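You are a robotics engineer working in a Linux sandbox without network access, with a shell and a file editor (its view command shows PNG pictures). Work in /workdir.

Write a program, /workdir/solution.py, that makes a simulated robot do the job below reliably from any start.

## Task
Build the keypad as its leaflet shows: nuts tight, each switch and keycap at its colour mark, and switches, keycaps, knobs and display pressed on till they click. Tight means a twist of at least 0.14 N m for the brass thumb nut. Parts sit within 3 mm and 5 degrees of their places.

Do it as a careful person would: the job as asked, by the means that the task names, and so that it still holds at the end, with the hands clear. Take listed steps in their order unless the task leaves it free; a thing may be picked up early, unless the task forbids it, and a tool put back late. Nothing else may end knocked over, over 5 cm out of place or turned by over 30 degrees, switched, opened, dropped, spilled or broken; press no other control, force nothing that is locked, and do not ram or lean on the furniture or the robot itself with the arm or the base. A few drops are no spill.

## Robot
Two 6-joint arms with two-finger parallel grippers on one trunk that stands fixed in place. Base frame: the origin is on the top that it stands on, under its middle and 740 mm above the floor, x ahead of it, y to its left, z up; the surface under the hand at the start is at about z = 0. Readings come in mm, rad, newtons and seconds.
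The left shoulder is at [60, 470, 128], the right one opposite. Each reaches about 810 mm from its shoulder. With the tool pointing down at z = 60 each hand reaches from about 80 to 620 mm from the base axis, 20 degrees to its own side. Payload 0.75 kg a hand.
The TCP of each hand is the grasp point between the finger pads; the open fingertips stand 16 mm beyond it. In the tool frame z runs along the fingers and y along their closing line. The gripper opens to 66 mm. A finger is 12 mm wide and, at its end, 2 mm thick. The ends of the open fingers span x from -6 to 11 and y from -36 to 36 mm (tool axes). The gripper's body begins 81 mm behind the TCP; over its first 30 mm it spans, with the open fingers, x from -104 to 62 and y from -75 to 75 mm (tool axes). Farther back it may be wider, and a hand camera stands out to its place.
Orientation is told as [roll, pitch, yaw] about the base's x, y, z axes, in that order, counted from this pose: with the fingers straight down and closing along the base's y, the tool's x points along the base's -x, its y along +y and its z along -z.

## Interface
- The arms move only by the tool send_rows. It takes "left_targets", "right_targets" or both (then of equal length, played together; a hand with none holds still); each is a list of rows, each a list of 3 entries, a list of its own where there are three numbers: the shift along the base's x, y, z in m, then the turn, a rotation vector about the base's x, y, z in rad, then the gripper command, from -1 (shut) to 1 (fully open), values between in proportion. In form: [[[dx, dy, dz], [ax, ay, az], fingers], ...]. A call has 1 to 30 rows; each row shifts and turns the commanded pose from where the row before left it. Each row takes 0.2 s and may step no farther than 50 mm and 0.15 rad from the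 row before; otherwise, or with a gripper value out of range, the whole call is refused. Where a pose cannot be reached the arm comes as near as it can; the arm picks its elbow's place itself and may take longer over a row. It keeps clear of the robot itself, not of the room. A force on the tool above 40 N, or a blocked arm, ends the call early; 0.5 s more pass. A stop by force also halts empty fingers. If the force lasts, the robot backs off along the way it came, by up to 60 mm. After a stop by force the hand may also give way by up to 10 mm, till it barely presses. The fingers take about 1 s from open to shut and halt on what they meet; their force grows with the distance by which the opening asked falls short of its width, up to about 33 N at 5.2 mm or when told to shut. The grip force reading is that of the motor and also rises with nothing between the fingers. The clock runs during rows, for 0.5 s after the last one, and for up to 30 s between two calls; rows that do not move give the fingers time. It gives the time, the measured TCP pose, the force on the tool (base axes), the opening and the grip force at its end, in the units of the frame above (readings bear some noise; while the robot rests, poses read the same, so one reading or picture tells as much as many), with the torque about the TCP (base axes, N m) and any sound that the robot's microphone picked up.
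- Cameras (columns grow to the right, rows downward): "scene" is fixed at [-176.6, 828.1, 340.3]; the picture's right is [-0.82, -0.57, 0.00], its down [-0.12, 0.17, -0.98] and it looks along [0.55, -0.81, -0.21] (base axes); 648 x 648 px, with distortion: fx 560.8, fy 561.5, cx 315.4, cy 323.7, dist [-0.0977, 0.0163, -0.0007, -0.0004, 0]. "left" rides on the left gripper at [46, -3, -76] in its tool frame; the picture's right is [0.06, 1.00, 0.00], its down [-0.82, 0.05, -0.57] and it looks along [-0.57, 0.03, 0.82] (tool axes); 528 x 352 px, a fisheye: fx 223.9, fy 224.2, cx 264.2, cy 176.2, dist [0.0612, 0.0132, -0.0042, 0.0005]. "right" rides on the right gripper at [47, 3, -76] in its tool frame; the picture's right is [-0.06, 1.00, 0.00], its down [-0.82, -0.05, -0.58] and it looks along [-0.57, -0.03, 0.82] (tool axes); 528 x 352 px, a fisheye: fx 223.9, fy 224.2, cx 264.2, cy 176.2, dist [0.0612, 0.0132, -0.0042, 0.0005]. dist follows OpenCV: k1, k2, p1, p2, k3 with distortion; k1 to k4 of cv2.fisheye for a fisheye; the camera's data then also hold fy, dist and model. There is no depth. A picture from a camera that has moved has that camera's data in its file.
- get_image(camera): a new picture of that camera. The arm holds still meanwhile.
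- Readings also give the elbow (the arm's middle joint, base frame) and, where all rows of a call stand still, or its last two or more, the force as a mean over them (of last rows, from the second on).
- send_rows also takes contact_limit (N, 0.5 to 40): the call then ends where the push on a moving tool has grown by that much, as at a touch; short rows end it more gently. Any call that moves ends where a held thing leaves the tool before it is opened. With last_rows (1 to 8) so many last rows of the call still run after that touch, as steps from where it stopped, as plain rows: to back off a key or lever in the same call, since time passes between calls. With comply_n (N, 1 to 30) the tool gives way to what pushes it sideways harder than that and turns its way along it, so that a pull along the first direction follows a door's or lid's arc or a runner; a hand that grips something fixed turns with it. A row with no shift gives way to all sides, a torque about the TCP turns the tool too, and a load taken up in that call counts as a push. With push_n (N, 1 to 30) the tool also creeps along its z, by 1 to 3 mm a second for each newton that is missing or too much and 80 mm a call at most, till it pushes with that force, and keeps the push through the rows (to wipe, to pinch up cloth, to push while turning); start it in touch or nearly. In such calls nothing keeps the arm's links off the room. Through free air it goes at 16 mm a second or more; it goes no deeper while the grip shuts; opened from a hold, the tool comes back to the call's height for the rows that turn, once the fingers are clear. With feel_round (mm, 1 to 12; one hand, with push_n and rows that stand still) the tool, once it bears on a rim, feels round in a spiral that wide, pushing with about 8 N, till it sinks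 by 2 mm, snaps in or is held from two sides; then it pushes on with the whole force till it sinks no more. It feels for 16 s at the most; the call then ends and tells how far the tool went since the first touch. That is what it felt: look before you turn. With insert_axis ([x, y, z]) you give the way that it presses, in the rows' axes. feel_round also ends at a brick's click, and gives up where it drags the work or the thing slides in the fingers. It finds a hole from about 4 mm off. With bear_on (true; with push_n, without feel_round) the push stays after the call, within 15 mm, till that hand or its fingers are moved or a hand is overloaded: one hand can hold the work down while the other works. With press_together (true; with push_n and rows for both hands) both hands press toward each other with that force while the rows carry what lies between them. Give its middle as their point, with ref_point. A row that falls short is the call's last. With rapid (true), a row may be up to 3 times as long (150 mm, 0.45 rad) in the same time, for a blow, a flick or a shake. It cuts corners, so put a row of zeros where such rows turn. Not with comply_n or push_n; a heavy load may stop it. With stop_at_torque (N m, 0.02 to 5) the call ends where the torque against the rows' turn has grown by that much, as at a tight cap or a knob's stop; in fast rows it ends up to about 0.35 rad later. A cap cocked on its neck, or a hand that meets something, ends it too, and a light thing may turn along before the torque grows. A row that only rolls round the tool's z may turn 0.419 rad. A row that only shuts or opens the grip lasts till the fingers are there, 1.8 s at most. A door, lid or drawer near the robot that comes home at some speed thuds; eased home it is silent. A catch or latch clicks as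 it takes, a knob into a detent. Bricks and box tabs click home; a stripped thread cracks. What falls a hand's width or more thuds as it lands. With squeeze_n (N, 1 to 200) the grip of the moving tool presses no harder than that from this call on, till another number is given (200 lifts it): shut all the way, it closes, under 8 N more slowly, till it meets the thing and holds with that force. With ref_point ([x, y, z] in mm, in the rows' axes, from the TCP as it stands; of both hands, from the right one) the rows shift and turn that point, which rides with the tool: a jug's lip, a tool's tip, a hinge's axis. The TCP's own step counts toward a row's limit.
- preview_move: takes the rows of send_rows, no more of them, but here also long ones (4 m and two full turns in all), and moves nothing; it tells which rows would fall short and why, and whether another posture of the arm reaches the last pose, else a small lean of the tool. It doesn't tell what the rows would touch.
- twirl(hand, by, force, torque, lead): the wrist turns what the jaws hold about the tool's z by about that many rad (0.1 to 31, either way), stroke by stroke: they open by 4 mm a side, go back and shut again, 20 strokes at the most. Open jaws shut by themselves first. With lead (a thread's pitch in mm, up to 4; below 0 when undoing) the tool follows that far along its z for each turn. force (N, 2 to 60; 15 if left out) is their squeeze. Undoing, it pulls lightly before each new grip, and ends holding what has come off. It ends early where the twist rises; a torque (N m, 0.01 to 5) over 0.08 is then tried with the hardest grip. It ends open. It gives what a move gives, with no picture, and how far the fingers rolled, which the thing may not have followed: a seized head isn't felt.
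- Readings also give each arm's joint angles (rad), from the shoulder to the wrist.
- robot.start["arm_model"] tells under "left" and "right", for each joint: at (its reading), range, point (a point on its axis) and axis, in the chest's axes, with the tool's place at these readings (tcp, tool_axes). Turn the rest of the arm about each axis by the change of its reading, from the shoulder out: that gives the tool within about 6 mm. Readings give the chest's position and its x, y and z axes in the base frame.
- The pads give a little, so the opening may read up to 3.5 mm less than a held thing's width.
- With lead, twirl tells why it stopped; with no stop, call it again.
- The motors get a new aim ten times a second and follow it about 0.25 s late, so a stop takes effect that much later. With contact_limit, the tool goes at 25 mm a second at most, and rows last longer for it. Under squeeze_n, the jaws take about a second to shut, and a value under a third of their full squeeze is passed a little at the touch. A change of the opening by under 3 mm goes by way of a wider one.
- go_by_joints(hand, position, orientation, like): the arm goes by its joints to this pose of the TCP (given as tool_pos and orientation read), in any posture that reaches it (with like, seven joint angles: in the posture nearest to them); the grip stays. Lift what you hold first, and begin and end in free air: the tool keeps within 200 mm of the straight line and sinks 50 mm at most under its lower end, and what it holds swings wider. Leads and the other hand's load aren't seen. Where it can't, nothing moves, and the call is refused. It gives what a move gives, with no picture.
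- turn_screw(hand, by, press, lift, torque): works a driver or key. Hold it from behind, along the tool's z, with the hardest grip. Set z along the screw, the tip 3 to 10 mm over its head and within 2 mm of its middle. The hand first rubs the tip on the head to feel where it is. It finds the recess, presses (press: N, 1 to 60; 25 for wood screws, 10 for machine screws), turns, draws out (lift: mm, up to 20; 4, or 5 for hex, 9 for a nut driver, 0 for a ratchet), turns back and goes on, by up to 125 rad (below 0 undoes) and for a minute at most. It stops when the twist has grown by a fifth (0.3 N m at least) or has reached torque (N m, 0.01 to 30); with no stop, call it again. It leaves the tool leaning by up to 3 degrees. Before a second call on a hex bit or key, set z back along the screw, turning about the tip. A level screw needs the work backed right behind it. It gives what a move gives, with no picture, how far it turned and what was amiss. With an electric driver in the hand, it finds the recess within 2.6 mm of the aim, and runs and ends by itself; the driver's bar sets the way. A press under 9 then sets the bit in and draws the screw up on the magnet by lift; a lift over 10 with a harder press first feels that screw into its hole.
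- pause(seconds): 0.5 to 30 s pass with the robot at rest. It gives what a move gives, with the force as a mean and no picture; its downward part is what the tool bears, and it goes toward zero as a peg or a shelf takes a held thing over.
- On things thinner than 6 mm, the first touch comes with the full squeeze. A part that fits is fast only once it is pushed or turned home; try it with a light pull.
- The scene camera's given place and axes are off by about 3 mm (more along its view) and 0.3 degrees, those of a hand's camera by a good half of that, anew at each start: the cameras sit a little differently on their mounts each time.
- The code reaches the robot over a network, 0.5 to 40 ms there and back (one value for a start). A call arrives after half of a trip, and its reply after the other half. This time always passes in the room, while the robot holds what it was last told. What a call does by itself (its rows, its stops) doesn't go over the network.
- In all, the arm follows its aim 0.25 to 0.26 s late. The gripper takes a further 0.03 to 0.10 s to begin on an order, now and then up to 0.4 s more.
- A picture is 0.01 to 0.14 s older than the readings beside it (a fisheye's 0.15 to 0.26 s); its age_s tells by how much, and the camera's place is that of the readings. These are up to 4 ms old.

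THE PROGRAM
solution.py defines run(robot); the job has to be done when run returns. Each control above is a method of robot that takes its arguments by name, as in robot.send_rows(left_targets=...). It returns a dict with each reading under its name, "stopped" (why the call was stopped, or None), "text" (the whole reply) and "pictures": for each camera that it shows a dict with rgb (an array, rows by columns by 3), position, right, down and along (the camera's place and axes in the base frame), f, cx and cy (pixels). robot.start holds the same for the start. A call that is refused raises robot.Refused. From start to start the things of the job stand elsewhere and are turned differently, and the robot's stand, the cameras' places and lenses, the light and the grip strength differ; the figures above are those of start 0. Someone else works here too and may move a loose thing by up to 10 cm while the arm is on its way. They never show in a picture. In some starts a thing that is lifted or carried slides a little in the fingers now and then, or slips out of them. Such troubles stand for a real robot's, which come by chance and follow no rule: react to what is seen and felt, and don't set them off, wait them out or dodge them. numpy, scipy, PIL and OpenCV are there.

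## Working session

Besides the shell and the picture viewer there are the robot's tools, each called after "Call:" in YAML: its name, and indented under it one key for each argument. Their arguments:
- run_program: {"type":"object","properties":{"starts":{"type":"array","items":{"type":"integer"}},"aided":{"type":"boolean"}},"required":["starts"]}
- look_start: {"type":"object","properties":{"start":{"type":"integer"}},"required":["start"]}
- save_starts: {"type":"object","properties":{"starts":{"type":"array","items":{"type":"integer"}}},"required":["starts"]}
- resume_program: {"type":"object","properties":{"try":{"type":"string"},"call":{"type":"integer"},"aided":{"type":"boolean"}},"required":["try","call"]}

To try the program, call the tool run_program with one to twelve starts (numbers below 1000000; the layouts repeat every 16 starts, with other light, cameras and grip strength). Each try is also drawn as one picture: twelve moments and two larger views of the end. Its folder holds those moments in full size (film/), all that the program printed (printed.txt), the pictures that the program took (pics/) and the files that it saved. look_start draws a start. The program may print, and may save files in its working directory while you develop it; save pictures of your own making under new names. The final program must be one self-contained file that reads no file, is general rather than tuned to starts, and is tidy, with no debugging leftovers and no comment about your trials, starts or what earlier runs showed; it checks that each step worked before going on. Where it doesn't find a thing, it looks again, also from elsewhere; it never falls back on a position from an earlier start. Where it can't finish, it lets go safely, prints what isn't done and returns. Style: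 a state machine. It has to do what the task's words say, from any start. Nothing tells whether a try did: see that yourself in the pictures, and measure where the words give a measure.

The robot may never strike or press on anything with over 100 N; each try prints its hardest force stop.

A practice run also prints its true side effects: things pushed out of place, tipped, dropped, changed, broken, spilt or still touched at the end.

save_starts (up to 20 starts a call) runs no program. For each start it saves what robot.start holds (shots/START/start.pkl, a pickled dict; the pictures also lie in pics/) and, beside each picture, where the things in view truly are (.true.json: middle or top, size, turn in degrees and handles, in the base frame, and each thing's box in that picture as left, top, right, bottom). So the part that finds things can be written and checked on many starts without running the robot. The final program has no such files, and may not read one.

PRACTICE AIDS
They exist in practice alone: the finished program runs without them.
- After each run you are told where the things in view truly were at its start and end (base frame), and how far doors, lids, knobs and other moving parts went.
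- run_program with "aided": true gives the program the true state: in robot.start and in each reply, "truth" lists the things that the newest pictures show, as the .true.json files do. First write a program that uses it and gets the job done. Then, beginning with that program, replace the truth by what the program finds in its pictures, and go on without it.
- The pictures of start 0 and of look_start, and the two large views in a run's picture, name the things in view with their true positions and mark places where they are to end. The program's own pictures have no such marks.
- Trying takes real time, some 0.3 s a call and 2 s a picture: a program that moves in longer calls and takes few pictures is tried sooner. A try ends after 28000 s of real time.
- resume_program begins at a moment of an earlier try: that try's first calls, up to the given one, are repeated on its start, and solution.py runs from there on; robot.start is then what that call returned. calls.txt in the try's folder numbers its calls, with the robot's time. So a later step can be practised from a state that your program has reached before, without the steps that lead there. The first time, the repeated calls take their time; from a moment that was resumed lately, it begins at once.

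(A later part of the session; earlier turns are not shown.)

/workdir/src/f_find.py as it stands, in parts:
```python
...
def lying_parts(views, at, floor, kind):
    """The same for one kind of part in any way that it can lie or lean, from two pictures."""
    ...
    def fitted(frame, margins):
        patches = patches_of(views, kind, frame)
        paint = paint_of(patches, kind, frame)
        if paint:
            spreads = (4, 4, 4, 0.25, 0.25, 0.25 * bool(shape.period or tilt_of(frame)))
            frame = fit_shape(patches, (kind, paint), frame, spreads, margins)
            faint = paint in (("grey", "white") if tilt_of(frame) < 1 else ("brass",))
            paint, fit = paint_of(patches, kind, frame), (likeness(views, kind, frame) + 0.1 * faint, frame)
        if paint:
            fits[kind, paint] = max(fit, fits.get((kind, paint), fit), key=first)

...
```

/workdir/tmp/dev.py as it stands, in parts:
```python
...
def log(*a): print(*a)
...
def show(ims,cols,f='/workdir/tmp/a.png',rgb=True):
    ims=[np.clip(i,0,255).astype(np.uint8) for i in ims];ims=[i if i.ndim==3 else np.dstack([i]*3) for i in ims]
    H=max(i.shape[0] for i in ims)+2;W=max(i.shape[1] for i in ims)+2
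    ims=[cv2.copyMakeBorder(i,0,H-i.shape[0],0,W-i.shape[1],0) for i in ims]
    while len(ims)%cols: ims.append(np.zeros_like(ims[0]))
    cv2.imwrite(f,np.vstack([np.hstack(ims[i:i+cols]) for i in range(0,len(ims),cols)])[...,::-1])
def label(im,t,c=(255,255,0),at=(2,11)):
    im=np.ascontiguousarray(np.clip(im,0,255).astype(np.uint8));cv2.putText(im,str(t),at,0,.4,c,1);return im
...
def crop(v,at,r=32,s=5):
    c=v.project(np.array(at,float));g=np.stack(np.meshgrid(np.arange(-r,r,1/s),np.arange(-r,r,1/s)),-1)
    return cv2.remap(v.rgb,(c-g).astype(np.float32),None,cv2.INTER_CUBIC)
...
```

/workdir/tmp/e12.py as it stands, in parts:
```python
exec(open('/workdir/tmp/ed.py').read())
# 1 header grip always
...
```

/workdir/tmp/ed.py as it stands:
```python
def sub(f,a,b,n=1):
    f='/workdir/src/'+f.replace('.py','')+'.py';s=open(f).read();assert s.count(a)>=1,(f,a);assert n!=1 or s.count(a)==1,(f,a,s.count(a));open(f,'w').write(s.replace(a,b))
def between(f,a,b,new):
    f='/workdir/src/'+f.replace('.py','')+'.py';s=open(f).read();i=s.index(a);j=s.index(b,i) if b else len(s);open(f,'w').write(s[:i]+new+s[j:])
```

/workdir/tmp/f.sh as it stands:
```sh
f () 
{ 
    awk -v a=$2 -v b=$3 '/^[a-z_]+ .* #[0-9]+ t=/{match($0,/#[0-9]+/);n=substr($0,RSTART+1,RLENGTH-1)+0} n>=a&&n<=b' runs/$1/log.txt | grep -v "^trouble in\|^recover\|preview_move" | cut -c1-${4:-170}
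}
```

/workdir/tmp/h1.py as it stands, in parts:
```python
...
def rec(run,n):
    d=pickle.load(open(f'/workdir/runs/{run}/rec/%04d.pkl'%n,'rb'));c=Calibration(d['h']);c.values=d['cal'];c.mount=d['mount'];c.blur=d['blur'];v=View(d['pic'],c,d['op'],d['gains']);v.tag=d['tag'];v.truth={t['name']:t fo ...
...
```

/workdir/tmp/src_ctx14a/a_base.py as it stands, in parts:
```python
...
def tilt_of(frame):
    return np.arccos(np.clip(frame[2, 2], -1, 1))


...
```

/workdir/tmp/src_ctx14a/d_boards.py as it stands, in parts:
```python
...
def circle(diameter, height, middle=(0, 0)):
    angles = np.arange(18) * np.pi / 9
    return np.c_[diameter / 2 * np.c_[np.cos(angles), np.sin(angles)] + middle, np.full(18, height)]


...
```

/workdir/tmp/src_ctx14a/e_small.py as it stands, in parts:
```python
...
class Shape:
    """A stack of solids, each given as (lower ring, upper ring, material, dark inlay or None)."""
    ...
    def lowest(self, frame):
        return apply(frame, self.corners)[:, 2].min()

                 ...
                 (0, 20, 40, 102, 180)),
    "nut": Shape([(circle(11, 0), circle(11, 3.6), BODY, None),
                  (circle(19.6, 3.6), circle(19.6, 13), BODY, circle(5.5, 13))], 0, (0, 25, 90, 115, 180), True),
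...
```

```bash
cd /workdir; for s in 100 109 99; do echo == $s; awk '/^[a-z_]+ .*#[0-9]+ t=/{on=($0 ~ /brass nut/)} on' runs/032_start$s/log.txt | grep -E "^  hold|^    gain|^set_part|^DONE|^  shut|^start_nut|^find_part" | cut -c1-170 | awk '/^  hold/{printf "%s ", $0; next} /^    gain/{print $2; next} /^find_part/{next} {print}' | cut -c1-190 | head -40; done
```

```text
== 100
  shut 18.5 off [-0.34  0.29 -1.38  0.   -0.    0.  ]
set_part_down brass nut #241 t=477 cpu=79 wall=807
  hold #243 loose [-1.3 -0.2  2.5 -0.   3.7 -0. ] 0.67 taken [-0.4  0.1  0. ] 0.58 at [ 0.3  0.1 18.8] 0.02
  shut 30.5 33.1
  shut 4.0 33.0
  shut 4.0 32.7
  shut 18.6 off [ 0.07 -0.71 -0.43 -0.    0.   -0.  ]
set_part_down brass nut #332 t=661 cpu=107 wall=1093
  hold #335 loose [-1.9 -0.2  2.8  0.  -2.1  0.1] 0.35 taken [-0.6 -0.2  0. ] 0.35 at [-1.2 -0.2  7.8] 0.04
  shut 18.7 off [-0.    3.1   0.28 -0.   -0.01  0.  ]
set_part_down brass nut #366 t=733 cpu=118 wall=1187
  hold #369 loose [-0.4 -0.4  0.8 -0.   0.3 -0.1] 0.46 taken [-0.  -0.5  0. ] 0.46 at [ 9.1 -0.5 16.7] 0.00
  shut 18.6 off [ 0.51 -0.36 -0.09  0.    0.   -0.  ]
set_part_down brass nut #394 t=797 cpu=132 wall=1286
  hold #397 loose [-1.5 -0.1  3.9  0.  -6.9  0.1] 0.45 taken [-0.1  0.1  0. ] 0.45 at [-0.3  0.1  8.1] -0.00
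  shut 18.5 off [ 0.78  4.1   0.95  0.   -0.01 -0.01]
set_part_down brass nut #427 t=865 cpu=142 wall=1375
  hold #430 loose [-0.6 -0.3  0.9  0.   0.5 -0.1] 0.47 taken [-0.3 -0.4  0. ] 0.47 at [ 9.6 -0.4 17.4] 0.04
  shut 18.7 off [ 0.66  0.02 -0.22 -0.    0.    0.  ]
set_part_down brass nut #454 t=930 cpu=155 wall=1468
  hold #457 loose [-1.5 -0.2  3.5 -0.  -5.1 -0.1] 0.44 taken [-0.1 -0.1  0. ] 0.44 at [-0.1 -0.1  8. ] 0.00
  shut 18.3 off [ 0.3  -0.44  0.27  0.01 -0.    0.  ]
set_part_down brass nut #481 t=991 cpu=165 wall=1537
  hold #484 loose [-0.2 -0.2  0.   0.1 -1.9 -0.2] 0.42 taken [-0.  -0.3  0. ] 0.44 at [ 9.4 -0.3 16.7] -0.00
  shut 18.7 off [-0.14 -0.16 -0.67  0.    0.    0.  ]
set_part_down brass nut #510 t=1058 cpu=180 wall=1643
  hold #513 loose [-1.6 -0.3  3.7 -0.1 -6.8 -0. ] 0.39 taken [-0.1 -0.3 -0. ] 0.41 at [-0.9 -0.3  7.5] 0.00
  shut 18.1 off [ 0.82  2.09  0.07  0.01 -0.   -0.01]
set_part_down brass nut #543 t=1127 cpu=190 wall=1745
  hold #546 loose [ 0.1 -0.3 -0.8 -0.  -0.3 -0. ] 0.45 taken [-0.2 -0.5  0. ] 0.45 at [ 9.7 -0.5 16.5] 0.02
  shut 18.8 off [ 1.19 -1.19 -0.55 -0.    0.01  0.01]
set_part_down brass nut #569 t=1190 cpu=205 wall=1850
  hold #571 loose [-2.2 -0.1  3.4  0.  -0.5  0. ] 0.53 taken [-1.  -0.1 -0. ] 0.47 at [ 0.4 -0.1  7. ] 0.03
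  shut 18.5 off [-1.29  0.48 -0.62 -0.    0.    0.  ]
  hold #598 loose [-1.  -0.1  2.4  0.   3.7 -0. ] 0.71 taken [-0.3 -0.   0. ] 0.64 at [-0.5 -0.  19.6] 0.00
start_nut brass nut #604 t=1271 cpu=219 wall=1965
DONE brass nut failures 0
== 109
  shut 18.1 off [-0.06 -0.65 -0.9   0.   -0.01 -0.  ]
set_part_down brass nut #224 t=436 cpu=70 wall=772
  hold #226 loose [ -0.1  -0.3   0.4  -0.  -10.   -0.1] 0.29 taken [-0.1 -0.6  0. ] 0.28 at [-1.6 -0.6  8.1] -0.01
  shut 18.1 off [ 0.38  2.    0.16 -0.01  0.    0.  ]
set_part_down brass nut #255 t=504 cpu=81 wall=859
  hold #257 loose [-0.4 -0.3  0.7  0.  -1.4 -0.1] 0.53 taken [ 0.1 -0.3  0. ] 0.53 at [ 9.6 -0.3 16.6] -0.01
  shut 18.3 off [-0.44 -0.26 -0.74  0.    0.   -0.  ]
set_part_down brass nut #280 t=560 cpu=91 wall=928
  hold #283 loose [-1.9 -0.2  3.2 -0.  -6.3  0. ] 0.36 taken [-0.6 -0.2  0. ] 0.39 at [-1.7 -0.2  7.5] 0.02
  shut 17.9 off [ 0.5  -1.88  0.11  0.01  0.   -0.01]
set_part_down brass nut #311 t=630 cpu=101 wall=1022
  hold #313 loose [-0.2 -0.1  0.6  0.  -4.1  0.1] 0.21 taken [0.3 0.  0. ] 0.23 at [-0.7  0.   9.1] -0.00
  shut 18.5 off [ 0.42  3.03 -0.27 -0.   -0.   -0.  ]
set_part_down brass nut #343 t=698 cpu=112 wall=1123
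  hold #345 loose [-0.2 -0.3  1.1  0.  -0.5  0. ] 0.56 taken [ 0.2 -0.3  0. ] 0.56 at [ 9.8 -0.3 16.2] -0.01
  shut 18.6 off [ 1.52  1.23 -0.9  -0.    0.    0.  ]
set_part_down brass nut #369 t=755 cpu=123 wall=1212
  hold #371 loose [ 1.  -0.  -1.1 -0.1 -4.7  0. ] 0.62 taken [ 0.1 -0.1  0. ] 0.65 at [ 8.3 -0.1  6.7] 0.00
  shut 18.8 off [ 0.53  0.12 -0.44  0.    0.    0.01]
set_part_down brass nut #398 t=820 cpu=132 wall=1296
  hold #401 loose [-1.9 -0.1  2.3 -0.  -2.7 -0. ] 0.84 taken [-0.7 -0.   0. ] 0.76 at [-1.6 -0.  16.9] 0.01
  shut 18.1 off [-0.21  0.11 -0.75  0.    0.    0.01]
set_part_down brass nut #426 t=882 cpu=143 wall=1384
  hold #428 loose [ 0.2 -0.1 -0.6 -0.   0.3 -0. ] 0.56 taken [ 0.  -0.2 -0. ] 0.57 at [ 6.5 -0.2  6.8] 0.01
  shut 18.6 off [-0.21  0.48 -0.19  0.01  0.   -0.  ]
set_part_down brass nut #453 t=945 cpu=155 wall=1477
  hold #455 loose [-1.5 -0.1  2.1 -0.  -3.3 -0. ] 0.83 taken [-0.2 -0.1  0. ] 0.75 at [-1.9 -0.1 17.2] -0.01
  shut 18.2 off [-0.21  0.12 -0.23  0.   -0.    0.01]
set_part_down brass nut #479 t=1004 cpu=166 wall=1543
  hold #482 loose [-2.4 -0.3  3.5 -0.1 -3.4  0.1] 0.30 taken [-0.8 -0.2  0. ] 0.32 at [-1.7 -0.2  8. ] 0.04
  shut 18.0 off [ 0.49  2.88  0.75  0.   -0.   -0.  ]
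set_part_down brass nut #511 t=1072 cpu=177 wall=1644
  hold #513 loose [-0.1 -0.1  0.6  0.1 -0.7 -0.2] 0.50 taken [ 0.2 -0.2  0. ] 0.51 at [ 9.9 -0.2 17.2] -0.01
  shut 18.5 off [ 1.56  1.23 -0.84 -0.    0.    0.  ]
set_part_down brass nut #536 t=1127 cpu=187 wall=1728
  hold #538 loose [ 0.6 -0.1 -1.2  0.1 -4.4 -0. ] 0.61 taken [-0.4 -0.1  0. ] 0.64 at [ 7.9 -0.1  6.7] 0.04
  shut 18.9 off [-0.59 -0.79 -0.42  0.    0.    0.  ]
set_part_down brass nut #565 t=1193 cpu=198 wall=1816
  hold #568 loose [-1.9 -0.1  2.6 -0.  -3.  -0. ] 0.82 taken [-0.5 -0.   0. ] 0.71 at [-2.6 -0.  17. ] -0.02
  shut 19.2 off [-0.89 -0.91 -0.2   0.   -0.01 -0.  ]
== 99
  shut 18.6 off [ 0.01 -0.36 -2.16  0.   -0.    0.  ]
set_part_down brass nut #134 t=262 cpu=59 wall=505
  hold #136 loose [-0.6 -0.1  1.2 -0.   3.6 -0. ] 0.71 taken [-0.4 -0.1  0. ] 0.67 at [ 0.6 -0.1 18. ] 0.04
  shut 18.4 off [ 1.23  0.87 -0.26 -0.    0.01  0.  ]
  shut 17.9 off [-0.24  1.05 -0.8   0.    0.    0.  ]
set_part_down brass nut #352 t=706 cpu=115 wall=1107
  hold #354 loose [4.4 0.1 4.  0.2 3.3 0. ] 0.47 taken [4.4 0.1 5.4] 0.50 at [ 3.5  0.1 12.9] 0.54
  shut 18.6 off [ 0.28 -0.73  0.01 -0.01 -0.    0.  ]
set_part_down brass nut #379 t=767 cpu=126 wall=1193
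  hold #382 loose [-0.7 -0.1  0.6  0.  -1.3  0. ] 0.81 taken [-0.2 -0.1  0. ] 0.80 at [-1.4 -0.1 17.4] 0.01
  shut 18.6 off [-0.39  2.97  1.14 -0.02 -0.   -0.  ]
set_part_down brass nut #412 t=836 cpu=136 wall=1292
  hold #415 loose [-2.3 -0.1 -3.8 -0.  -9.7  0. ] 0.45 taken [-1.9 -0.2 -5.3] 0.44 at [-3.  -0.2  4.1] 0.41
  shut 18.5 off [ 0.75  1.24  0.08  0.   -0.   -0.  ]
set_part_down brass nut #443 t=907 cpu=147 wall=1387
  hold #446 loose [ 2.2 -0.2 -1.6  0.  -7.2  0. ] 0.55 taken [ 0.8 -0.1  0. ] 0.55 at [ 8.3 -0.1  7.6] 0.07
  shut 19.0 off [-0.7   1.2  -1.49 -0.    0.    0.  ]
set_part_down brass nut #472 t=979 cpu=159 wall=1483
  hold #474 loose [-1.2 -0.1 -0.   0.  -4.1  0. ] 0.78 taken [-0.6 -0.1  0. ] 0.76 at [-2.8 -0.1 15.9] 0.06
  shut 18.8 off [ 0.02  0.96 -0.58 -0.   -0.   -0.  ]
set_part_down brass nut #499 t=1043 cpu=171 wall=1557
  hold #502 loose [ 2.1 -0.2 -2.4  0.  -6.1  0. ] 0.52 taken [ 0.5 -0.1  0. ] 0.57 at [ 7.2 -0.1  7. ] 0.04
  shut 18.7 off [-0.17 -1.42 -0.44  0.01  0.   -0.  ]
set_part_down brass nut #533 t=1123 cpu=183 wall=1668
  hold #535 loose [-0.8 -0.1  0.5  0.  -2.8  0. ] 0.80 taken [-0.2 -0.   0. ] 0.79 at [-1.8 -0.  16.9] 0.01
  shut 18.2 off [-0.86 -0.9  -0.89 -0.   -0.   -0.  ]
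set_part_down brass nut #561 t=1189 cpu=195 wall=1768
  shut 18.4 off [-0.49  0.93 -0.53 -0.   -0.   -0.  ]
  hold #588 loose [-0.3 -0.1  1.1 -0.   3.6 -0. ] 0.70 taken [-0.2 -0.2  0. ] 0.67 at [ 0.3 -0.2 19.7] 0.01
start_nut brass nut #596 t=1284 cpu=216 wall=1916
DONE brass nut failures 0
```

```bash
cd /workdir; cat tmp/h1.py | head -30; grep -n "^def " tmp/dev.py; grep "inspect ('nut" runs/032_start{109,100,99}/log.txt | cut -c1-170
```

```text
exec(open('/workdir/tmp/dev.py').read())
import re
ims=[]
def rec(run,n):
    d=pickle.load(open(f'/workdir/runs/{run}/rec/%04d.pkl'%n,'rb'));c=Calibration(d['h']);c.values=d['cal'];c.mount=d['mount'];c.blur=d['blur'];v=View(d['pic'],c,d['op'],d['gains']);v.tag=d['tag'];v.truth={t['name']:t for t in d['truth'] or []};v.n=n;return v
if __name__=='__main__':
  for s in sys.argv[2:]:
    run='029_start'+s;L=open(f'/workdir/runs/{run}/log.txt').read()
    for m in re.finditer(r'hold #(\d+) loose \[(.*?)\] (\S+) taken \[(.*?)\] (\S+) at \[(.*?)\]',L):
        v=rec(run,int(m[1]))
        if not re.search(sys.argv[1],v.tag): continue
        ims.append(label(crop(v.in_tool(),(2.5,0,15),30,3),f'{s} {v.n} {m[5]} {m[6]}'))
  show(ims[:32],8)
4:def log(*a): print(*a)
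5:def ps(F): return '%s %s'%(F[:3,3].round(1),np.degrees(Rotation.from_matrix(F[:3,:3]).as_euler('xyz')).round(1))
7:def survey_data(st):
9:def survey_views(st,h):
20:def show(ims,cols,f='/workdir/tmp/a.png',rgb=True):
26:def label(im,t,c=(255,255,0),at=(2,11)):
29:def mosaic(V,lo,hi,z,step=1.0):
36:def rec_views(run):
41:def crop(v,at,r=32,s=5):
44:def cal_views(st,h,f='cal1.pkl'):
48:def recs(run):
53:def flip(v,s=1): return label(cv2.resize(v.rgb[::-1,::-1],None,fx=s,fy=s,interpolation=cv2.INTER_CUBIC),f'{v.n} {v.tag}')
54:def overlay(v,items,s=2,im=None):
61:def board_pts(v,B,F): return apply(F,measure_outlines(v,B,F,2)[0])
62:def looks(st):
72:def run_survey(run,h='right'):
runs/032_start109/log.txt:  inspect ('nut', 'brass') [ 363. -131.   17.] [213, 215] {'nutbra': 0.87} [ 363.3 -129.4   23.3] [167.8   2.5   2.6]
runs/032_start109/log.txt:  inspect ('nut', 'brass') [ 260. -199.   17.] [238, 240] {'nutbra': 0.87} [ 253.1 -199.6   16.7] [90.5 17.7 92.6]
runs/032_start109/log.txt:  inspect ('nut', 'brass') [ 253. -203.   17.] [270, 272] {'nutbra': 1.01} [ 252.7 -202.7   23. ] [178.6  -0.5  -3.2]
runs/032_start109/log.txt:  inspect ('nut', 'brass') [ 247. -204.   17.] [295, 298] {'nutbra': 0.95} [ 248.6 -204.1   23.3] [178.4  12.5 -12.4]
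runs/032_start109/log.txt:  inspect ('nut', 'brass') [ 259. -199.   17.] [326, 328] {'nutbra': 0.88} [ 252.3 -199.1   16.7] [91.4 19.2 90.8]
runs/032_start109/log.txt:  inspect ('nut', 'brass') [ 253. -203.   16.] [358, 360] {'nutbra': 1.0} [ 252.6 -203.3   22.9] [179.8   0.5  -5.1]
runs/032_start109/log.txt:  inspect ('nut', 'brass') [ 263. -205.   16.] [384, 386] {'nutbra': 0.87} [ 260.  -199.9   16.4] [90.3  5.5 30.8]
runs/032_start109/log.txt:  inspect ('nut', 'brass') [ 262. -202.   16.] [413, 415] {'nutbra': 1.03} [ 262.  -201.6   22.9] [178.8   0.3   8.4]
runs/032_start109/log.txt:  inspect ('nut', 'brass') [ 251. -199.   16.] [441, 443] {'nutbra': 0.92} [ 258.  -199.4   16.5] [ 90.8 -17.6 -94. ]
runs/032_start109/log.txt:  inspect ('nut', 'brass') [ 262. -201.   16.] [468, 470] {'nutbra': 1.03} [ 262.3 -200.9   22.9] [178.6  -0.1   6.7]
runs/032_start109/log.txt:  inspect ('nut', 'brass') [ 262. -206.   16.] [494, 496] {'nutbra': 0.91} [ 255.1 -205.7   16.4] [90.6 18.3 90.4]
runs/032_start109/log.txt:  inspect ('nut', 'brass') [ 254. -205.   17.] [525, 527] {'nutbra': 0.99} [ 253.7 -204.6   23. ] [178.2   1.4  -0.3]
runs/032_start109/log.txt:  inspect ('nut', 'brass') [ 261. -208.   17.] [551, 553] {'nutbra': 0.87} [ 258.5 -202.4   16.6] [90.4  9.  26.6]
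runs/032_start109/log.txt:  inspect ('nut', 'brass') [ 263. -202.   17.] [580, 582] {'nutbra': 1.01} [ 263.  -201.9   23.4] [177.    0.8   8.2]
runs/032_start109/log.txt:  inspect ('nut', 'brass') [ 260. -202.   17.] [607, 609] {'nutbra': 0.86} [ 253.7 -202.    17.2] [91.2 14.4 91.5]
runs/032_start109/log.txt:  inspect ('nut', 'brass') [ 253. -202.   17.] [636, 638] {'nutbra': 1.0} [ 253.3 -202.1   23.2] [178.8   0.3  -0.3]
runs/032_start109/log.txt:  inspect ('nut', 'brass') [ 249. -202.   17.] [663, 666] {'nutbra': 0.95} [ 249.7 -202.9   23.3] [-175.2    9.6    6.7]
runs/032_start109/log.txt:  inspect ('nut', 'brass') [ 259. -201.   17.] [693, 695] {'nutbra': 0.89} [ 252.2 -201.7   16.5] [90.  17.6 91.6]
runs/032_start100/log.txt:  inspect ('nut', 'brass') [ 418. -155.   14.] [231] {'capyel': 0.76, 'nutbra': 0.97} [ 418.1 -154.7    8. ] [0. 0. 0.]
runs/032_start100/log.txt:  inspect ('nut', 'brass') [ 274. -225.   16.] [321, 323] {'nutbra': 1.08, 'capyel': 0.81} [ 274.2 -225.3   23. ] [179.1  -0.2  -3.4]
runs/032_start100/log.txt:  inspect ('nut', 'brass') [ 271. -224.   16.] [348, 350] {'nutbra': 0.88} [ 264.6 -224.8   16.5] [90.8 20.9 93.3]
runs/032_start100/log.txt:  inspect ('nut', 'brass') [ 271. -230.   17.] [382, 384] {'nutbra': 1.05, 'capyel': 0.77} [ 271.4 -229.8   23.1] [178.4  -0.7  -5.5]
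runs/032_start100/log.txt:  inspect ('nut', 'brass') [ 273. -225.   16.] [410, 412] {'nutbra': 0.9} [ 266.3 -225.1   16.2] [90.7 24.3 93.7]
runs/032_start100/log.txt:  inspect ('nut', 'brass') [ 273. -229.   17.] [443, 445] {'nutbra': 1.06, 'capyel': 0.78} [ 272.5 -229.    23. ] [178.8  -2.1   0.5]
runs/032_start100/log.txt:  inspect ('nut', 'brass') [ 271. -227.   17.] [470, 472] {'nutbra': 0.9} [ 264.6 -226.8   16.5] [89.8 18.5 86.9]
runs/032_start100/log.txt:  inspect ('nut', 'brass') [ 272. -229.   16.] [498, 500] {'nutbra': 1.05, 'capyel': 0.77} [ 271.7 -228.6   23. ] [178.9  -1.5   4.5]
runs/032_start100/log.txt:  inspect ('nut', 'brass') [ 273. -228.   17.] [526, 528] {'nutbra': 0.89} [ 266.3 -227.3   16.8] [90.7 18.6 87.9]
runs/032_start100/log.txt:  inspect ('nut', 'brass') [ 273. -230.   16.] [559, 561] {'nutbra': 1.04, 'capyel': 0.78} [ 272.7 -229.9   22.9] [178.1   0.7  -3.2]
runs/032_start100/log.txt:  inspect ('nut', 'brass') [ 258. -225.   13.] [584, 587] {'nutbra': 1.0} [ 258.3 -224.8    6.8] [2.  0.1 0. ]
runs/032_start99/log.txt:  inspect ('nut', 'brass') [ 384. -107.   14.] [121] {'capyel': 0.65, 'nutbra': 0.93} [ 384.4 -106.7    8. ] [0. 0. 0.]
runs/032_start99/log.txt:  inspect ('nut', 'brass') [ 357. -166.   13.] [313, 315] {'capyel': 0.68, 'nutbra': 0.98} [ 356.8 -165.7    6.5] [   0.5    3.7 -103.2]
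runs/032_start99/log.txt:  inspect ('nut', 'brass') [ 429. -195.   17.] [338, 341] {'nutbra': 0.97} [ 429.3 -195.4   23.5] [-177.     2.9   -0.8]
runs/032_start99/log.txt:  inspect ('nut', 'brass') [ 277. -150.   17.] [367, 369] {'nutbra': 0.82} [ 270.1 -150.5   16.8] [90.4 17.5 90.3]
runs/032_start99/log.txt:  inspect ('nut', 'brass') [ 286. -154.   17.] [395, 397] {'nutbra': 0.96} [ 285.5 -153.9   23.2] [178.6  -1.1   1.5]
runs/032_start99/log.txt:  inspect ('nut', 'brass') [ 277. -152.   17.] [429, 432] {'nutbra': 0.95} [ 277.3 -152.3   23.2] [179.5   0.8  -3.8]
runs/032_start99/log.txt:  inspect ('nut', 'brass') [ 279. -157.   16.] [459, 461] {'nutbra': 0.84} [ 286.  -156.3   16.4] [ 90.8 -19.3 -87.2]
runs/032_start99/log.txt:  inspect ('nut', 'brass') [ 287. -153.   16.] [487, 489] {'nutbra': 0.98} [ 286.7 -153.    23. ] [178.8   0.4   0.7]
runs/032_start99/log.txt:  inspect ('nut', 'brass') [ 278. -154.   17.] [515, 517] {'nutbra': 0.84} [ 284.1 -154.    16.7] [ 90.9 -25.5 -89.5]
runs/032_start99/log.txt:  inspect ('nut', 'brass') [ 287. -152.   17.] [548, 550] {'nutbra': 0.95} [ 287.4 -151.9   23.4] [178.7  -0.2  -3.9]
runs/032_start99/log.txt:  inspect ('nut', 'brass') [ 275. -149.   14.] [574] {'capyel': 0.72, 'nutbra': 0.99} [ 274.6 -149.     8. ] [0. 0. 0.]
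```

```bash
cd /workdir; cat > tmp/v1.py <<'EOF'
__name__='x'
exec(open('/workdir/tmp/h1.py').read())
ims=[]
for run,items in (('032_start100',[(231,(418,-155,14)),(321,(274,-225,15)),(323,(274,-225,15)),(348,(271,-224,16)),(350,(271,-224,16)),(382,(271,-230,15)),(384,(271,-230,15)),(584,(258,-225,14))]),('032_start109',[(213,(363,-130,15)),(215,(363,-130,15)),(238,(260,-199,17)),(240,(260,-199,17)),(270,(253,-203,15)),(272,(253,-203,15)),(295,(248,-204,15)),(298,(248,-204,15))])):
  for n,at in items:
    v=rec(run,n);t=[t for t in v.truth.values() if 'nut' in t['name']]
    ims.append(label(crop(v,np.array(at,float),24,5),f'{run[-3:]} {n}'))
    if n in(321,348,213,238): print(n,[ {k:x for k,x in u.items() if k in('middle','size','turn','turn_deg','name')} for u in t])
show(ims,4)
EOF
python3 tmp/v1.py
```

```text
321 [{'name': 'brass thumb nut', 'size': [20.0, 19.0, 13.0]}]
348 [{'name': 'brass thumb nut', 'size': [20.0, 19.0, 13.0]}]
213 [{'name': 'brass thumb nut', 'size': [20.0, 19.0, 13.0]}]
238 [{'name': 'brass thumb nut', 'size': [20.0, 19.0, 13.0]}]
```

View /workdir/tmp/a.png

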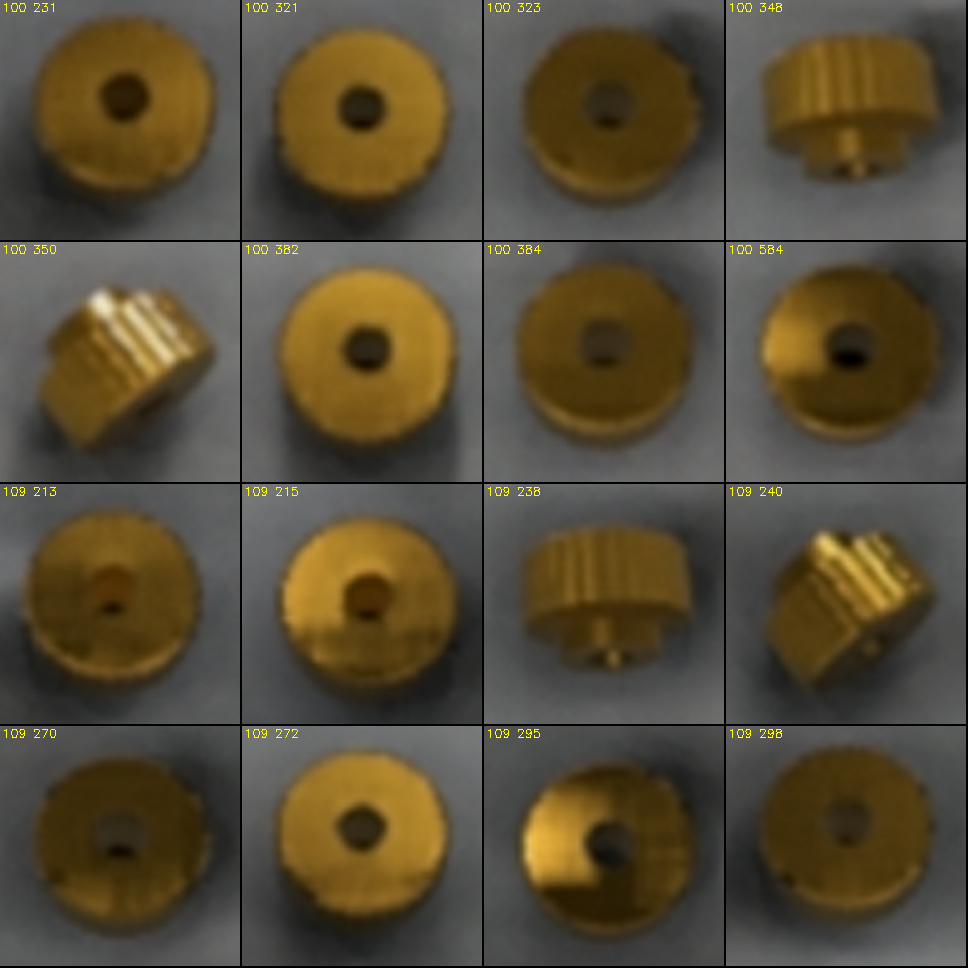

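```bash
cd /workdir; cat > tmp/e13.py <<'EOF'
exec(open('/workdir/tmp/ed.py').read())
sub('e_small','''Shape([(circle(11, 0), circle(11, 3.6), BODY, None),''','''Shape([(circle(11, 0), circle(11, 3.6), BODY, circle(5.5, 0)[::-1]),''')
sub('f_find','''            faint = paint in (("grey", "white") if tilt_of(frame) < 1 else ("brass",))
''','''            faint = tilt_of(frame) < 1 if paint in ("grey", "white") else paint == "brass" and 1 < tilt_of(frame) < 2.4
''')
EOF
python3 tmp/e13.py
cat > tmp/v2.py <<'EOF'
__name__='x'
exec(open('/workdir/tmp/h1.py').read())
import glob
rows=[]
for f in sorted(glob.glob('/workdir/runs/032_start*/log.txt')):
    for m in re.finditer(r"inspect \('nut', 'brass'\) \[(.*?)\] \[(\d+), (\d+)\] (\{.*?\}) (.*)",open(f).read()):
        rows.append((f.split('/')[3],np.array(m[1].split(),float),int(m[2]),int(m[3]),m[5]))
for run,at,a,b,old in rows[int(sys.argv[1])::2]:
    V=[rec(run,a),rec(run,b)];S=SHAPES['nut'];out=[]
    for rests in ((0,25),(90,115),(180,)):
        S.rests=rests;f=lying_parts(V,at,8.0,'nut').get(('nut','brass'),(0,np.eye(4)))
        out.append('%.2f t%3.0f low %4.1f'%(f[0],np.degrees(tilt_of(f[1])),S.lowest(f[1])))
    print(run[-3:],a,' | '.join(out),old[-20:],flush=True)
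EOF
(python3 tmp/v2.py 0 > /tmp/a0.txt &) ; python3 tmp/v2.py 1 > /tmp/a1.txt; sleep 8; sort /tmp/a0.txt /tmp/a1.txt
```

```text
100 321 1.07 t  1 low  6.3 | 0.81 t 88 low  6.9 | 1.02 t176 low  8.8  [179.1  -0.2  -3.4]
100 348 0.57 t 20 low  5.2 | 0.86 t 90 low  6.6 | 0.54 t168 low  9.2 .5] [90.8 20.9 93.3]
100 382 1.05 t  2 low  6.6 | 0.78 t127 low  5.7 | 0.98 t177 low  9.1  [178.4  -0.7  -5.5]
100 410 0.59 t 18 low  5.0 | 0.88 t 90 low  6.5 | 0.58 t167 low  8.6 .2] [90.7 24.3 93.7]
100 443 1.05 t  3 low  6.6 | 0.78 t123 low  5.8 | 0.99 t177 low  9.2  [178.8  -2.1   0.5]
100 470 0.61 t 21 low  5.1 | 0.89 t 91 low  6.7 | 0.58 t167 low  8.8 .5] [89.8 18.5 86.9]
100 498 1.04 t  1 low  6.6 | 0.78 t121 low  6.1 | 0.97 t177 low  9.1  [178.9  -1.5   4.5]
100 526 0.60 t 20 low  5.1 | 0.88 t 91 low  6.8 | 0.57 t166 low  9.2 .8] [90.7 18.6 87.9]
100 559 1.03 t  1 low  6.3 | 0.77 t122 low  5.6 | 0.96 t177 low  9.1  [178.1   0.7  -3.2]
100 584 1.00 t  2 low  6.6 | 0.79 t 91 low  7.4 | 0.95 t177 low  9.2   6.8] [2.  0.1 0. ]
109 213 0.86 t  4 low  5.8 | 0.72 t122 low  5.0 | 0.78 t175 low  8.7  [167.8   2.5   2.6]
109 238 0.59 t  9 low  6.3 | 0.85 t 90 low  7.0 | 0.57 t170 low 10.5 .7] [90.5 17.7 92.6]
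109 270 0.98 t  2 low  6.3 | 0.74 t126 low  5.7 | 0.93 t176 low  8.7  [178.6  -0.5  -3.2]
109 295 0.92 t  3 low  6.1 | 0.77 t 90 low  7.0 | 0.84 t172 low  8.1  [178.4  12.5 -12.4]
109 326 0.57 t 26 low  6.0 | 0.87 t 91 low  6.7 | 0.56 t168 low  9.3 .7] [91.4 19.2 90.8]
109 358 0.98 t  2 low  6.2 | 0.75 t112 low  4.9 | 0.92 t176 low  8.8  [179.8   0.5  -5.1]
109 384 0.62 t 24 low  3.9 | 0.86 t 90 low  6.5 | 0.57 t167 low  8.2 .4] [90.3  5.5 30.8]
109 413 1.01 t  2 low  6.4 | 0.76 t108 low  5.7 | 0.95 t176 low  8.8  [178.8   0.3   8.4]
109 441 0.57 t  8 low  5.3 | 0.91 t 91 low  6.6 | 0.55 t175 low  9.8  [ 90.8 -17.6 -94. ]
109 468 1.01 t  4 low  6.0 | 0.76 t 82 low  8.1 | 0.96 t176 low  8.8  [178.6  -0.1   6.7]
109 494 0.57 t  9 low  4.7 | 0.89 t 90 low  6.7 | 0.55 t176 low 10.1 .4] [90.6 18.3 90.4]
109 525 0.98 t  2 low  6.3 | 0.73 t126 low  6.2 | 0.92 t176 low  8.8  [178.2   1.4  -0.3]
109 551 0.58 t 28 low  3.7 | 0.86 t 90 low  6.7 | 0.58 t165 low  8.5 .6] [90.4  9.  26.6]
109 580 0.99 t  3 low  6.8 | 0.75 t126 low  6.0 | 0.94 t177 low  9.3  [177.    0.8   8.2]
109 607 0.58 t 20 low  5.5 | 0.85 t 91 low  7.1 | 0.56 t167 low  9.9 .2] [91.2 14.4 91.5]
109 636 0.98 t  1 low  6.6 | 0.74 t127 low  6.2 | 0.92 t177 low  9.2  [178.8   0.3  -0.3]
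109 663 0.90 t  2 low  6.6 | 0.77 t 88 low  6.6 | 0.84 t175 low  8.7 175.2    9.6    6.7]
109 693 0.54 t  8 low  5.1 | 0.88 t 90 low  6.7 | 0.52 t176 low 10.1 .5] [90.  17.6 91.6]
t99 313 0.98 t  4 low  6.2 | 0.73 t 90 low  7.4 | 0.89 t176 low  8.9   0.5    3.7 -103.2]
t99 338 0.91 t  3 low  6.7 | 0.73 t122 low  6.3 | 0.85 t175 low  9.6 177.     2.9   -0.8]
t99 367 0.52 t  7 low  5.5 | 0.81 t 90 low  7.1 | 0.47 t169 low  9.2 .8] [90.4 17.5 90.3]
t99 395 0.96 t  2 low  6.4 | 0.72 t 90 low  7.1 | 0.90 t178 low  9.3  [178.6  -1.1   1.5]
t99 429 0.94 t  1 low  6.5 | 0.70 t123 low  5.2 | 0.87 t178 low  9.5  [179.5   0.8  -3.8]
t99 459 0.54 t 16 low  5.1 | 0.83 t 91 low  6.6 | 0.51 t169 low  8.6  [ 90.8 -19.3 -87.2]
t99 487 0.98 t  1 low  6.4 | 0.72 t128 low  5.9 | 0.92 t178 low  9.3  [178.8   0.4   0.7]
t99 515 0.55 t 14 low  5.5 | 0.83 t 91 low  6.8 | 0.49 t167 low  8.2  [ 90.9 -25.5 -89.5]
t99 548 0.95 t  3 low  6.5 | 0.72 t 90 low  8.0 | 0.89 t178 low  9.5  [178.7  -0.2  -3.9]
```

```bash
cd /workdir; . tmp/f.sh; f 032_start99 800 930 190 | grep -v "^    land" | head -60; echo; f 032_start126 640 730 190 | grep -v "^    land" | head -50
```

```text
check_hold brown switch #802 t=1715 cpu=269 wall=2592
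  hold #804 loose [ 0.2 -0.1 -0.6  0.  -0.1 -0. ] 0.59 taken [-0.1 -0.1 -0. ] 0.60 at [ 3.8 -0.1 22.9]
    gain 0.01
align_part brown switch #804 t=1720 cpu=270 wall=2603
  case #806 [315.4  -7.8  11. ] [  0.   -0.1 -27. ] by [ 0.2 -0.1  0.5] 0.62 0.63 [106  31] [166  44] newest 0.61
  #807 send_rows  | stopped in row 10 (right hand): the held thing left the tool; the commanded pose is now the measured one
TROUBLE the right arm was stopped on its way: stopped in row 10 (right hand): the held thing left the tool; the commanded pose is now the measured one 
lose_part brown switch #809 t=1730 cpu=270 wall=2617
the brown switch slipped out of the fingers
  awkward 0.16 goal None None
find_part brown switch #816 t=1742 cpu=288 wall=2662
  inspect ('switch', 'brown') [ 351. -169.   14.] [818] {'nutbra': 1.04} 
find_part brown switch #818 t=1763 cpu=289 wall=2679
  inspect ('switch', 'brown') [ 364. -316.   14.] [820, 823] {'knogre': 0.85, 'capwhi': 0.65} 
find_part brown switch #823 t=1775 cpu=297 wall=2704
TROUBLE the brown switch had to be searched for anew 
  awkward 0.16 goal None None
find_part brown switch #857 t=1862 cpu=328 wall=2851
TROUBLE the brown switch had to be searched for anew 
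  awkward 0.16 goal None None
find_part brown switch #891 t=1938 cpu=357 wall=3024
TROUBLE the brown switch had to be searched for anew 
  awkward 0.16 goal None None
find_part brown switch #925 t=2016 cpu=388 wall=3161
TROUBLE the brown switch had to be searched for anew 

check_hold brown switch #641 t=1295 cpu=173 wall=2099
  hold #643 loose [-0.5 -0.2  2.6  0.   4.6 -0. ] 0.74 taken [ 0.2 -0.   0. ] 0.72 at [ 4.3 -0.  23.5]
    gain 0.00
align_part brown switch #643 t=1298 cpu=173 wall=2104
  case #645 [312.6  -2.4   9.6] [  0.1  -0.1 153.3] by [0.  0.1 0.5] 0.81 0.71 [140  32] [167  40] newest 0.81
  case #647 [312.5  -2.    9.8] [  0.2  -0.2 153.1] by [ 0.3 -0.3  0.2] 0.78 0.77 [260  69] [327  85] newest 0.83
  hover miss [-0.3 -0.8 -0.7 -0.3  0.   0.1]
  #653 send_rows  | stopped in row 4 (right hand): the held thing left the tool; the commanded pose is now the measured one
TROUBLE the right arm was stopped on its way: stopped in row 4 (right hand): the held thing left the tool; the commanded pose is now the measured one 
lose_part brown switch #655 t=1326 cpu=174 wall=2138
the brown switch slipped out of the fingers
  awkward 0.00 goal None None
find_part brown switch #663 t=1342 cpu=191 wall=2183
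  inspect ('switch', 'brown') [362. -10.  28.] [665, 668] {'swired': 0.93, 'swibro': 0.72, 'capred': 0.64, 'capbro': 0.35} [357.1   4.2  37.7] [ 139.7    1.5 -124.9]
find_part brown switch #668 t=1373 cpu=199 wall=2223
  inspect ('switch', 'brown') [172.  44.  12.] [671, 674] {'capbro': 0.37, 'capwhi': 0.41} 
find_part brown switch #674 t=1389 cpu=205 wall=2245
  inspect ('switch', 'brown') [150.  41.  12.] [677, 680] {'capbro': 0.27, 'capyel': 0.16} 
find_part brown switch #680 t=1404 cpu=212 wall=2268
  inspect ('switch', 'brown') [ 295. -141.   13.] [683] {'capgre': 1.04} 
find_part brown switch #683 t=1413 cpu=213 wall=2277
  inspect ('switch', 'brown') [ 173. -214.    7.] [685, 687] {'swiyel': 0.85} 
find_part brown switch #687 t=1424 cpu=220 wall=2298
TROUBLE the brown switch had to be searched for anew 
  awkward 0.00 goal None None
find_part brown switch #721 t=1505 cpu=247 wall=2429
  inspect ('switch', 'brown') [ 173. -213.    7.] [724, 726] {'swiyel': 0.85, 'capbro': 0.67} 
find_part brown switch #726 t=1515 cpu=253 wall=2453
TROUBLE the brown switch had to be searched for anew 
```

```bash
cd /workdir; ls runs/032_start99/rec | awk -F. '$1>805 && $1<858' | tr '\n' ' '; ls runs/032_start99/rec | awk -F. '$1>1160 && $1<1225' | tr '\n' ' '; echo; ls runs/032_start126/rec | awk -F. '$1>645 && $1<725' | tr '\n' ' '; . tmp/f.sh; f 032_start99 1165 1225 190 | grep -v "^    land" | head -40
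cat > tmp/v1.py <<'EOF'
__name__='x'
exec(open('/workdir/tmp/h1.py').read())
ims=[]
for run,items in (('032_start99',[(n,(283,-8,28)) for n in (812,814,816)]),('032_start126',[(n,(357,0,28)) for n in (658,661,663,665,668)])):
  for n,at in items:
    try: v=rec(run,n)
    except Exception: continue
    ims.append(label(crop(v,np.array(at,float),45,3),f'{run[-3:]} {n}'))
show(ims,4)
EOF
python3 tmp/v1.py
```

```text
0806.pkl 0812.pkl 0814.pkl 0816.pkl 0818.pkl 0820.pkl 0823.pkl 0825.pkl 0827.pkl 0829.pkl 0831.pkl 0833.pkl 0835.pkl 0837.pkl 0839.pkl 0841.pkl 0843.pkl 0845.pkl 0847.pkl 0849.pkl 0851.pkl 0853.pkl 0855.pkl 1167.pkl 1169.pkl 1171.pkl 1179.pkl 1181.pkl 1183.pkl 1185.pkl 1188.pkl 1190.pkl 1192.pkl 1204.pkl 1206.pkl 1208.pkl 1211.pkl 1213.pkl 1217.pkl 1219.pkl 1221.pkl 1223.pkl 
0647.pkl 0658.pkl 0661.pkl 0663.pkl 0665.pkl 0668.pkl 0671.pkl 0674.pkl 0677.pkl 0680.pkl 0683.pkl 0685.pkl 0687.pkl 0689.pkl 0691.pkl 0693.pkl 0695.pkl 0697.pkl 0699.pkl 0701.pkl 0703.pkl 0705.pkl 0707.pkl 0709.pkl 0711.pkl 0713.pkl 0715.pkl 0717.pkl 0719.pkl 0724.pkl check_hold blue switch #1165 t=2603 cpu=618 wall=4084
  hold #1167 loose [ 0.4 -0.  -0.2  0.1  0.2 -0. ] 0.65 taken [ 0.3 -0.   0. ] 0.65 at [ 2.3 -0.  23.4]
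    gain 0.01
align_part blue switch #1167 t=2609 cpu=619 wall=4096
  case #1169 [315.4  -8.3  11. ] [  0.1  -0.2 -27.4] by [ 0.3 -0.4  0. ] 0.60 0.77 [101  36] [164  42] newest 0.59
  case #1171 [315.5  -8.4  11.5] [  0.3  -0.5 -27.5] by [ 0.1 -0.   0.5] 0.61 0.73 [209  74] [335  96] newest 0.60
  #1174 send_rows  | stopped in row 13 (right hand): the held thing left the tool; the commanded pose is now the measured one
TROUBLE the right arm was stopped on its way: stopped in row 13 (right hand): the held thing left the tool; the commanded pose is now the measured one 
lose_part blue switch #1176 t=2629 cpu=620 wall=4129
the blue switch slipped out of the fingers
  awkward 0.13 goal None None
find_part blue switch #1183 t=2642 cpu=642 wall=4175
  inspect ('switch', 'blue') [298. -18.  32.] [1185, 1188] {'swiblu': 0.92, 'capblu': 0.58} [296.8 -20.5  24.8] [ 0.1 20.9 59. ]
pick_part blue switch #1188 t=2675 cpu=651 wall=4222
  grip cost 1.23 direct False gap 30.6 [300.2 -15.   47. ] [ 0.1  0.9 59. ]
  pre #1190 [296.7 -21.   24.9] [-0.5 23.6 59. ] 0.91
  pre #1192 [296.8 -21.2  25. ] [-1.1 24.  58.8] 0.90
TROUBLE the fingers missed the blue switch 
  awkward 0.13 goal None None
find_part blue switch #1202 t=2714 cpu=654 wall=4297
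  inspect ('switch', 'blue') [298. -18.  32.] [1204, 1206] {'swiblu': 0.37, 'swibro': 0.46, 'capbro': 0.28} [297.7 -17.   28. ] [133.6   5.2 -24.7]
TROUBLE the blue switch is not where it had been 
  awkward 0.13 goal None None
find_part blue switch #1215 t=2766 cpu=683 wall=4388
  inspect ('switch', 'blue') [ 352. -169.   17.] [1217, 1219] {'nutbra': 0.98} 
find_part blue switch #1219 t=2776 cpu=693 wall=4412
TROUBLE the blue switch had to be searched for anew 
```

View /workdir/tmp/a.png

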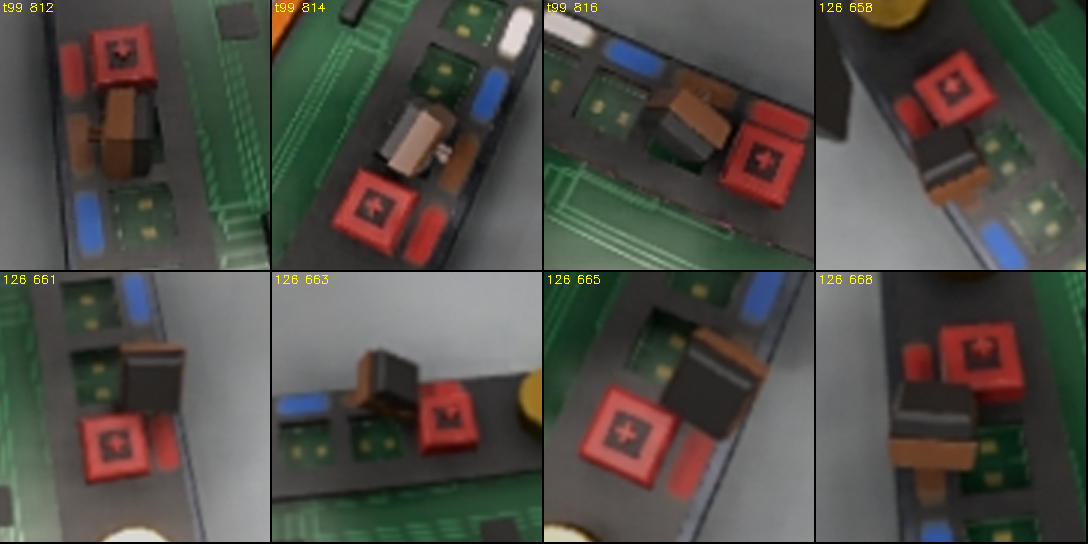

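```bash
cd /workdir; . tmp/f.sh; f 032_start108 555 700 170 | grep -v "^    land\|awkward\|case #" | head -44; echo ...; f 032_start108 798 910 170 | grep -v "^    land\|awkward\|case #" | head -50
```

```text
check_hold red switch #559 t=1066 cpu=94 wall=1760
  #560 send_rows  | heard: thud stopped in row 20 (right hand): the held thing left the tool; the commanded pose is now the measured one
TROUBLE the right arm was stopped on its way: stopped in row 20 (right hand): the held thing left the tool; the commanded pose is now the measured one 
lose_part red switch #562 t=1073 cpu=94 wall=1768
the red switch slipped out of the fingers
find_part red switch #570 t=1090 cpu=112 wall=1816
  inspect ('switch', 'red') [ 174. -178.   12.] [572, 574] {'swiyel': 0.74, 'capyel': 0.52} 
find_part red switch #574 t=1117 cpu=120 wall=1862
  inspect ('switch', 'red') [271.  62.  12.] [576, 578] {'swigre': 0.36, 'capgre': 0.44} 
find_part red switch #578 t=1135 cpu=128 wall=1897
TROUBLE the red switch had to be searched for anew 
find_part red switch #612 t=1220 cpu=159 wall=2031
  inspect ('switch', 'red') [ 174. -178.   12.] [615, 618] {'swiyel': 0.72, 'capyel': 0.46} 
find_part red switch #618 t=1234 cpu=166 wall=2058
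  inspect ('switch', 'red') [ 342. -107.   12.] [620, 622] {'swired': 0.87, 'capgre': 0.9} [ 320.7 -118.9   19.4] [139.5  -0.4 105. ]
find_part red switch #622 t=1250 cpu=173 wall=2083
TROUBLE the red switch had to be searched for anew 
find_part red switch #656 t=1334 cpu=206 wall=2218
  inspect ('switch', 'red') [ 174. -178.   12.] [659, 662] {'swiyel': 0.74, 'capyel': 0.47} 
find_part red switch #662 t=1347 cpu=214 wall=2243
  inspect ('switch', 'red') [ 325. -118.   14.] [664, 666] {'swired': 0.85} [ 320.5 -119.1   19.9] [137.9  -0.3 105.3]
pick_part red switch #666 t=1364 cpu=219 wall=2268
  grip cost 2.73 direct False gap 30.6 [ 332.5 -115.8   26.8] [ 0.3 17.9 15.4]
  pre #668 [ 320.4 -119.1   19.9] [ 179.5   41.6 -165. ] 0.89
  pre #670 [ 320.4 -119.1   19.8] [ 179.7   41.4 -165. ] 0.92
  shut 14.3 off [ 0.12 -0.03 -0.01 -0.    0.    0.  ]
set_part_down red switch #675 t=1385 cpu=220 wall=2289
  hold #678 loose [-1.2 -0.1  1.6 -0.1  7.6  0.2] 0.63 taken [-0.1 -0.1  0. ] 0.62 at [10.  -0.1  9.4]
    gain -0.00
  set down [ 262.8 -234.1   14.4] [  0.   74.4 120. ] tool [ 262.6 -234.    28.1] [  0.  -45.8 120. ]
    felt after 8.9 lost 3.6 push 7.8
find_part red switch #689 t=1412 cpu=223 wall=2323
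  inspect ('switch', 'red') [ 260. -228.   15.] [691, 693] {'swired': 0.82, 'capred': 0.56} [ 263.4 -234.3   13.3] [  75.6   -0.  -152.4]
pick_part red switch #693 t=1421 cpu=230 wall=2343
  grip cost 1.42 direct False gap 30.6 [ 257.8 -223.6   29.1] [ -0.  -35.6 -62.4]
  pre #695 [ 263.4 -234.5   13.9] [  0.1 -75.6 -62.5] 0.97
  pre #697 [ 263.3 -234.5   13.9] [ -0.6 -75.8 -62. ] 0.99
  shut 14.3 off [-0.2   0.44 -0.71 -0.   -0.    0.  ]
...
check_hold blue switch #800 t=1650 cpu=265 wall=2722
  #801 send_rows  | heard: thud stopped in row 12 (right hand): the held thing left the tool; the commanded pose is now the measured one
TROUBLE the right arm was stopped on its way: stopped in row 12 (right hand): the held thing left the tool; the commanded pose is now the measured one 
lose_part blue switch #803 t=1655 cpu=265 wall=2728
the blue switch slipped out of the fingers
find_part blue switch #811 t=1672 cpu=269 wall=2750
  inspect ('switch', 'blue') [ 174. -178.   12.] [813, 816] {'swiyel': 0.71, 'capyel': 0.48, 'capbro': 0.27} 
find_part blue switch #816 t=1687 cpu=276 wall=2776
TROUBLE the blue switch had to be searched for anew 
find_part blue switch #850 t=1774 cpu=307 wall=2907
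  inspect ('switch', 'blue') [ 498. -305.    6.] [854, 856] {'swiblu': 0.9, 'capblu': 0.68} [ 493.4 -311.3    6.6] [ 93.7   1.1 145.6]
pick_part blue switch #856 t=1788 cpu=314 wall=2935
  grip cost 3.77 direct False gap 22.6 [ 491.8 -313.1   19.8] [   1.2   26.3 -123.9]
  pre #859 [ 493.4 -311.     6.1] [172.1 -84.1  63.8] 0.83
  pre #861 [ 493.5 -310.8    5.8] [176.2 -84.1  59.8] 0.86
  #867 send_rows  | stopped in row 1 (right hand): the force on the tool passed its limit at 48 N (the readings are from after the stop); the commanded pose is now the me
  shut 14.2 off [-3.03  2.79  4.82 -0.01 -0.01  0.01]
TROUBLE the blue switch is no longer in the hand 
lose_part blue switch #870 t=1824 cpu=316 wall=3003
the blue switch slipped out of the fingers
find_part blue switch #879 t=1849 cpu=319 wall=3047
  inspect ('switch', 'blue') [ 499. -300.    6.] [881, 883] {'swiblu': 0.88, 'capblu': 0.68, 'capbro': 0.32} [ 494.5 -306.4    6.4] [ 92.9   0.7 146.5]
pick_part blue switch #883 t=1861 cpu=326 wall=3076
  grip cost 3.82 direct False gap 22.6 [ 492.9 -308.5   19.7] [   0.7   27.1 -123.2]
  pre #886 [ 494.4 -306.1    6.1] [164.6 -84.9  71.3] 0.86
  pre #888 [ 494.5 -306.     5.8] [167.8 -84.7  68.7] 0.88
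  #894 send_rows  | stopped in row 3 (right hand): the force on the tool passed its limit at 44 N (the readings are from after the stop); the commanded pose is now the me
TROUBLE the right arm was stopped on its way: stopped in row 3 (right hand): the force on the tool passed its limit at 44 N (the readings are from after the stop); the co
find_part blue switch #896 t=1897 cpu=328 wall=3112
  inspect ('switch', 'blue') [ 499. -299.    7.] [899, 901] {'swiblu': 0.88, 'capblu': 0.64, 'capbro': 0.26} [ 494.6 -304.8    7.3] [ 95.2   0.1 147.3]
pick_part blue switch #901 t=1913 cpu=335 wall=3139
  grip cost 3.98 direct False gap 22.6 [ 495.  -304.2   19.4] [   0.1   14.8 -122.7]
  pre #904 [ 494.8 -304.4    6.5] [162.2 -86.5  75.7] 0.81
  pre #906 [ 494.7 -304.4    6.5] [150.1 -85.9  87.9] 0.82
  shut 14.2 off [-1.71 -0.38 -1.67  0.   -0.01  0.  ]
```

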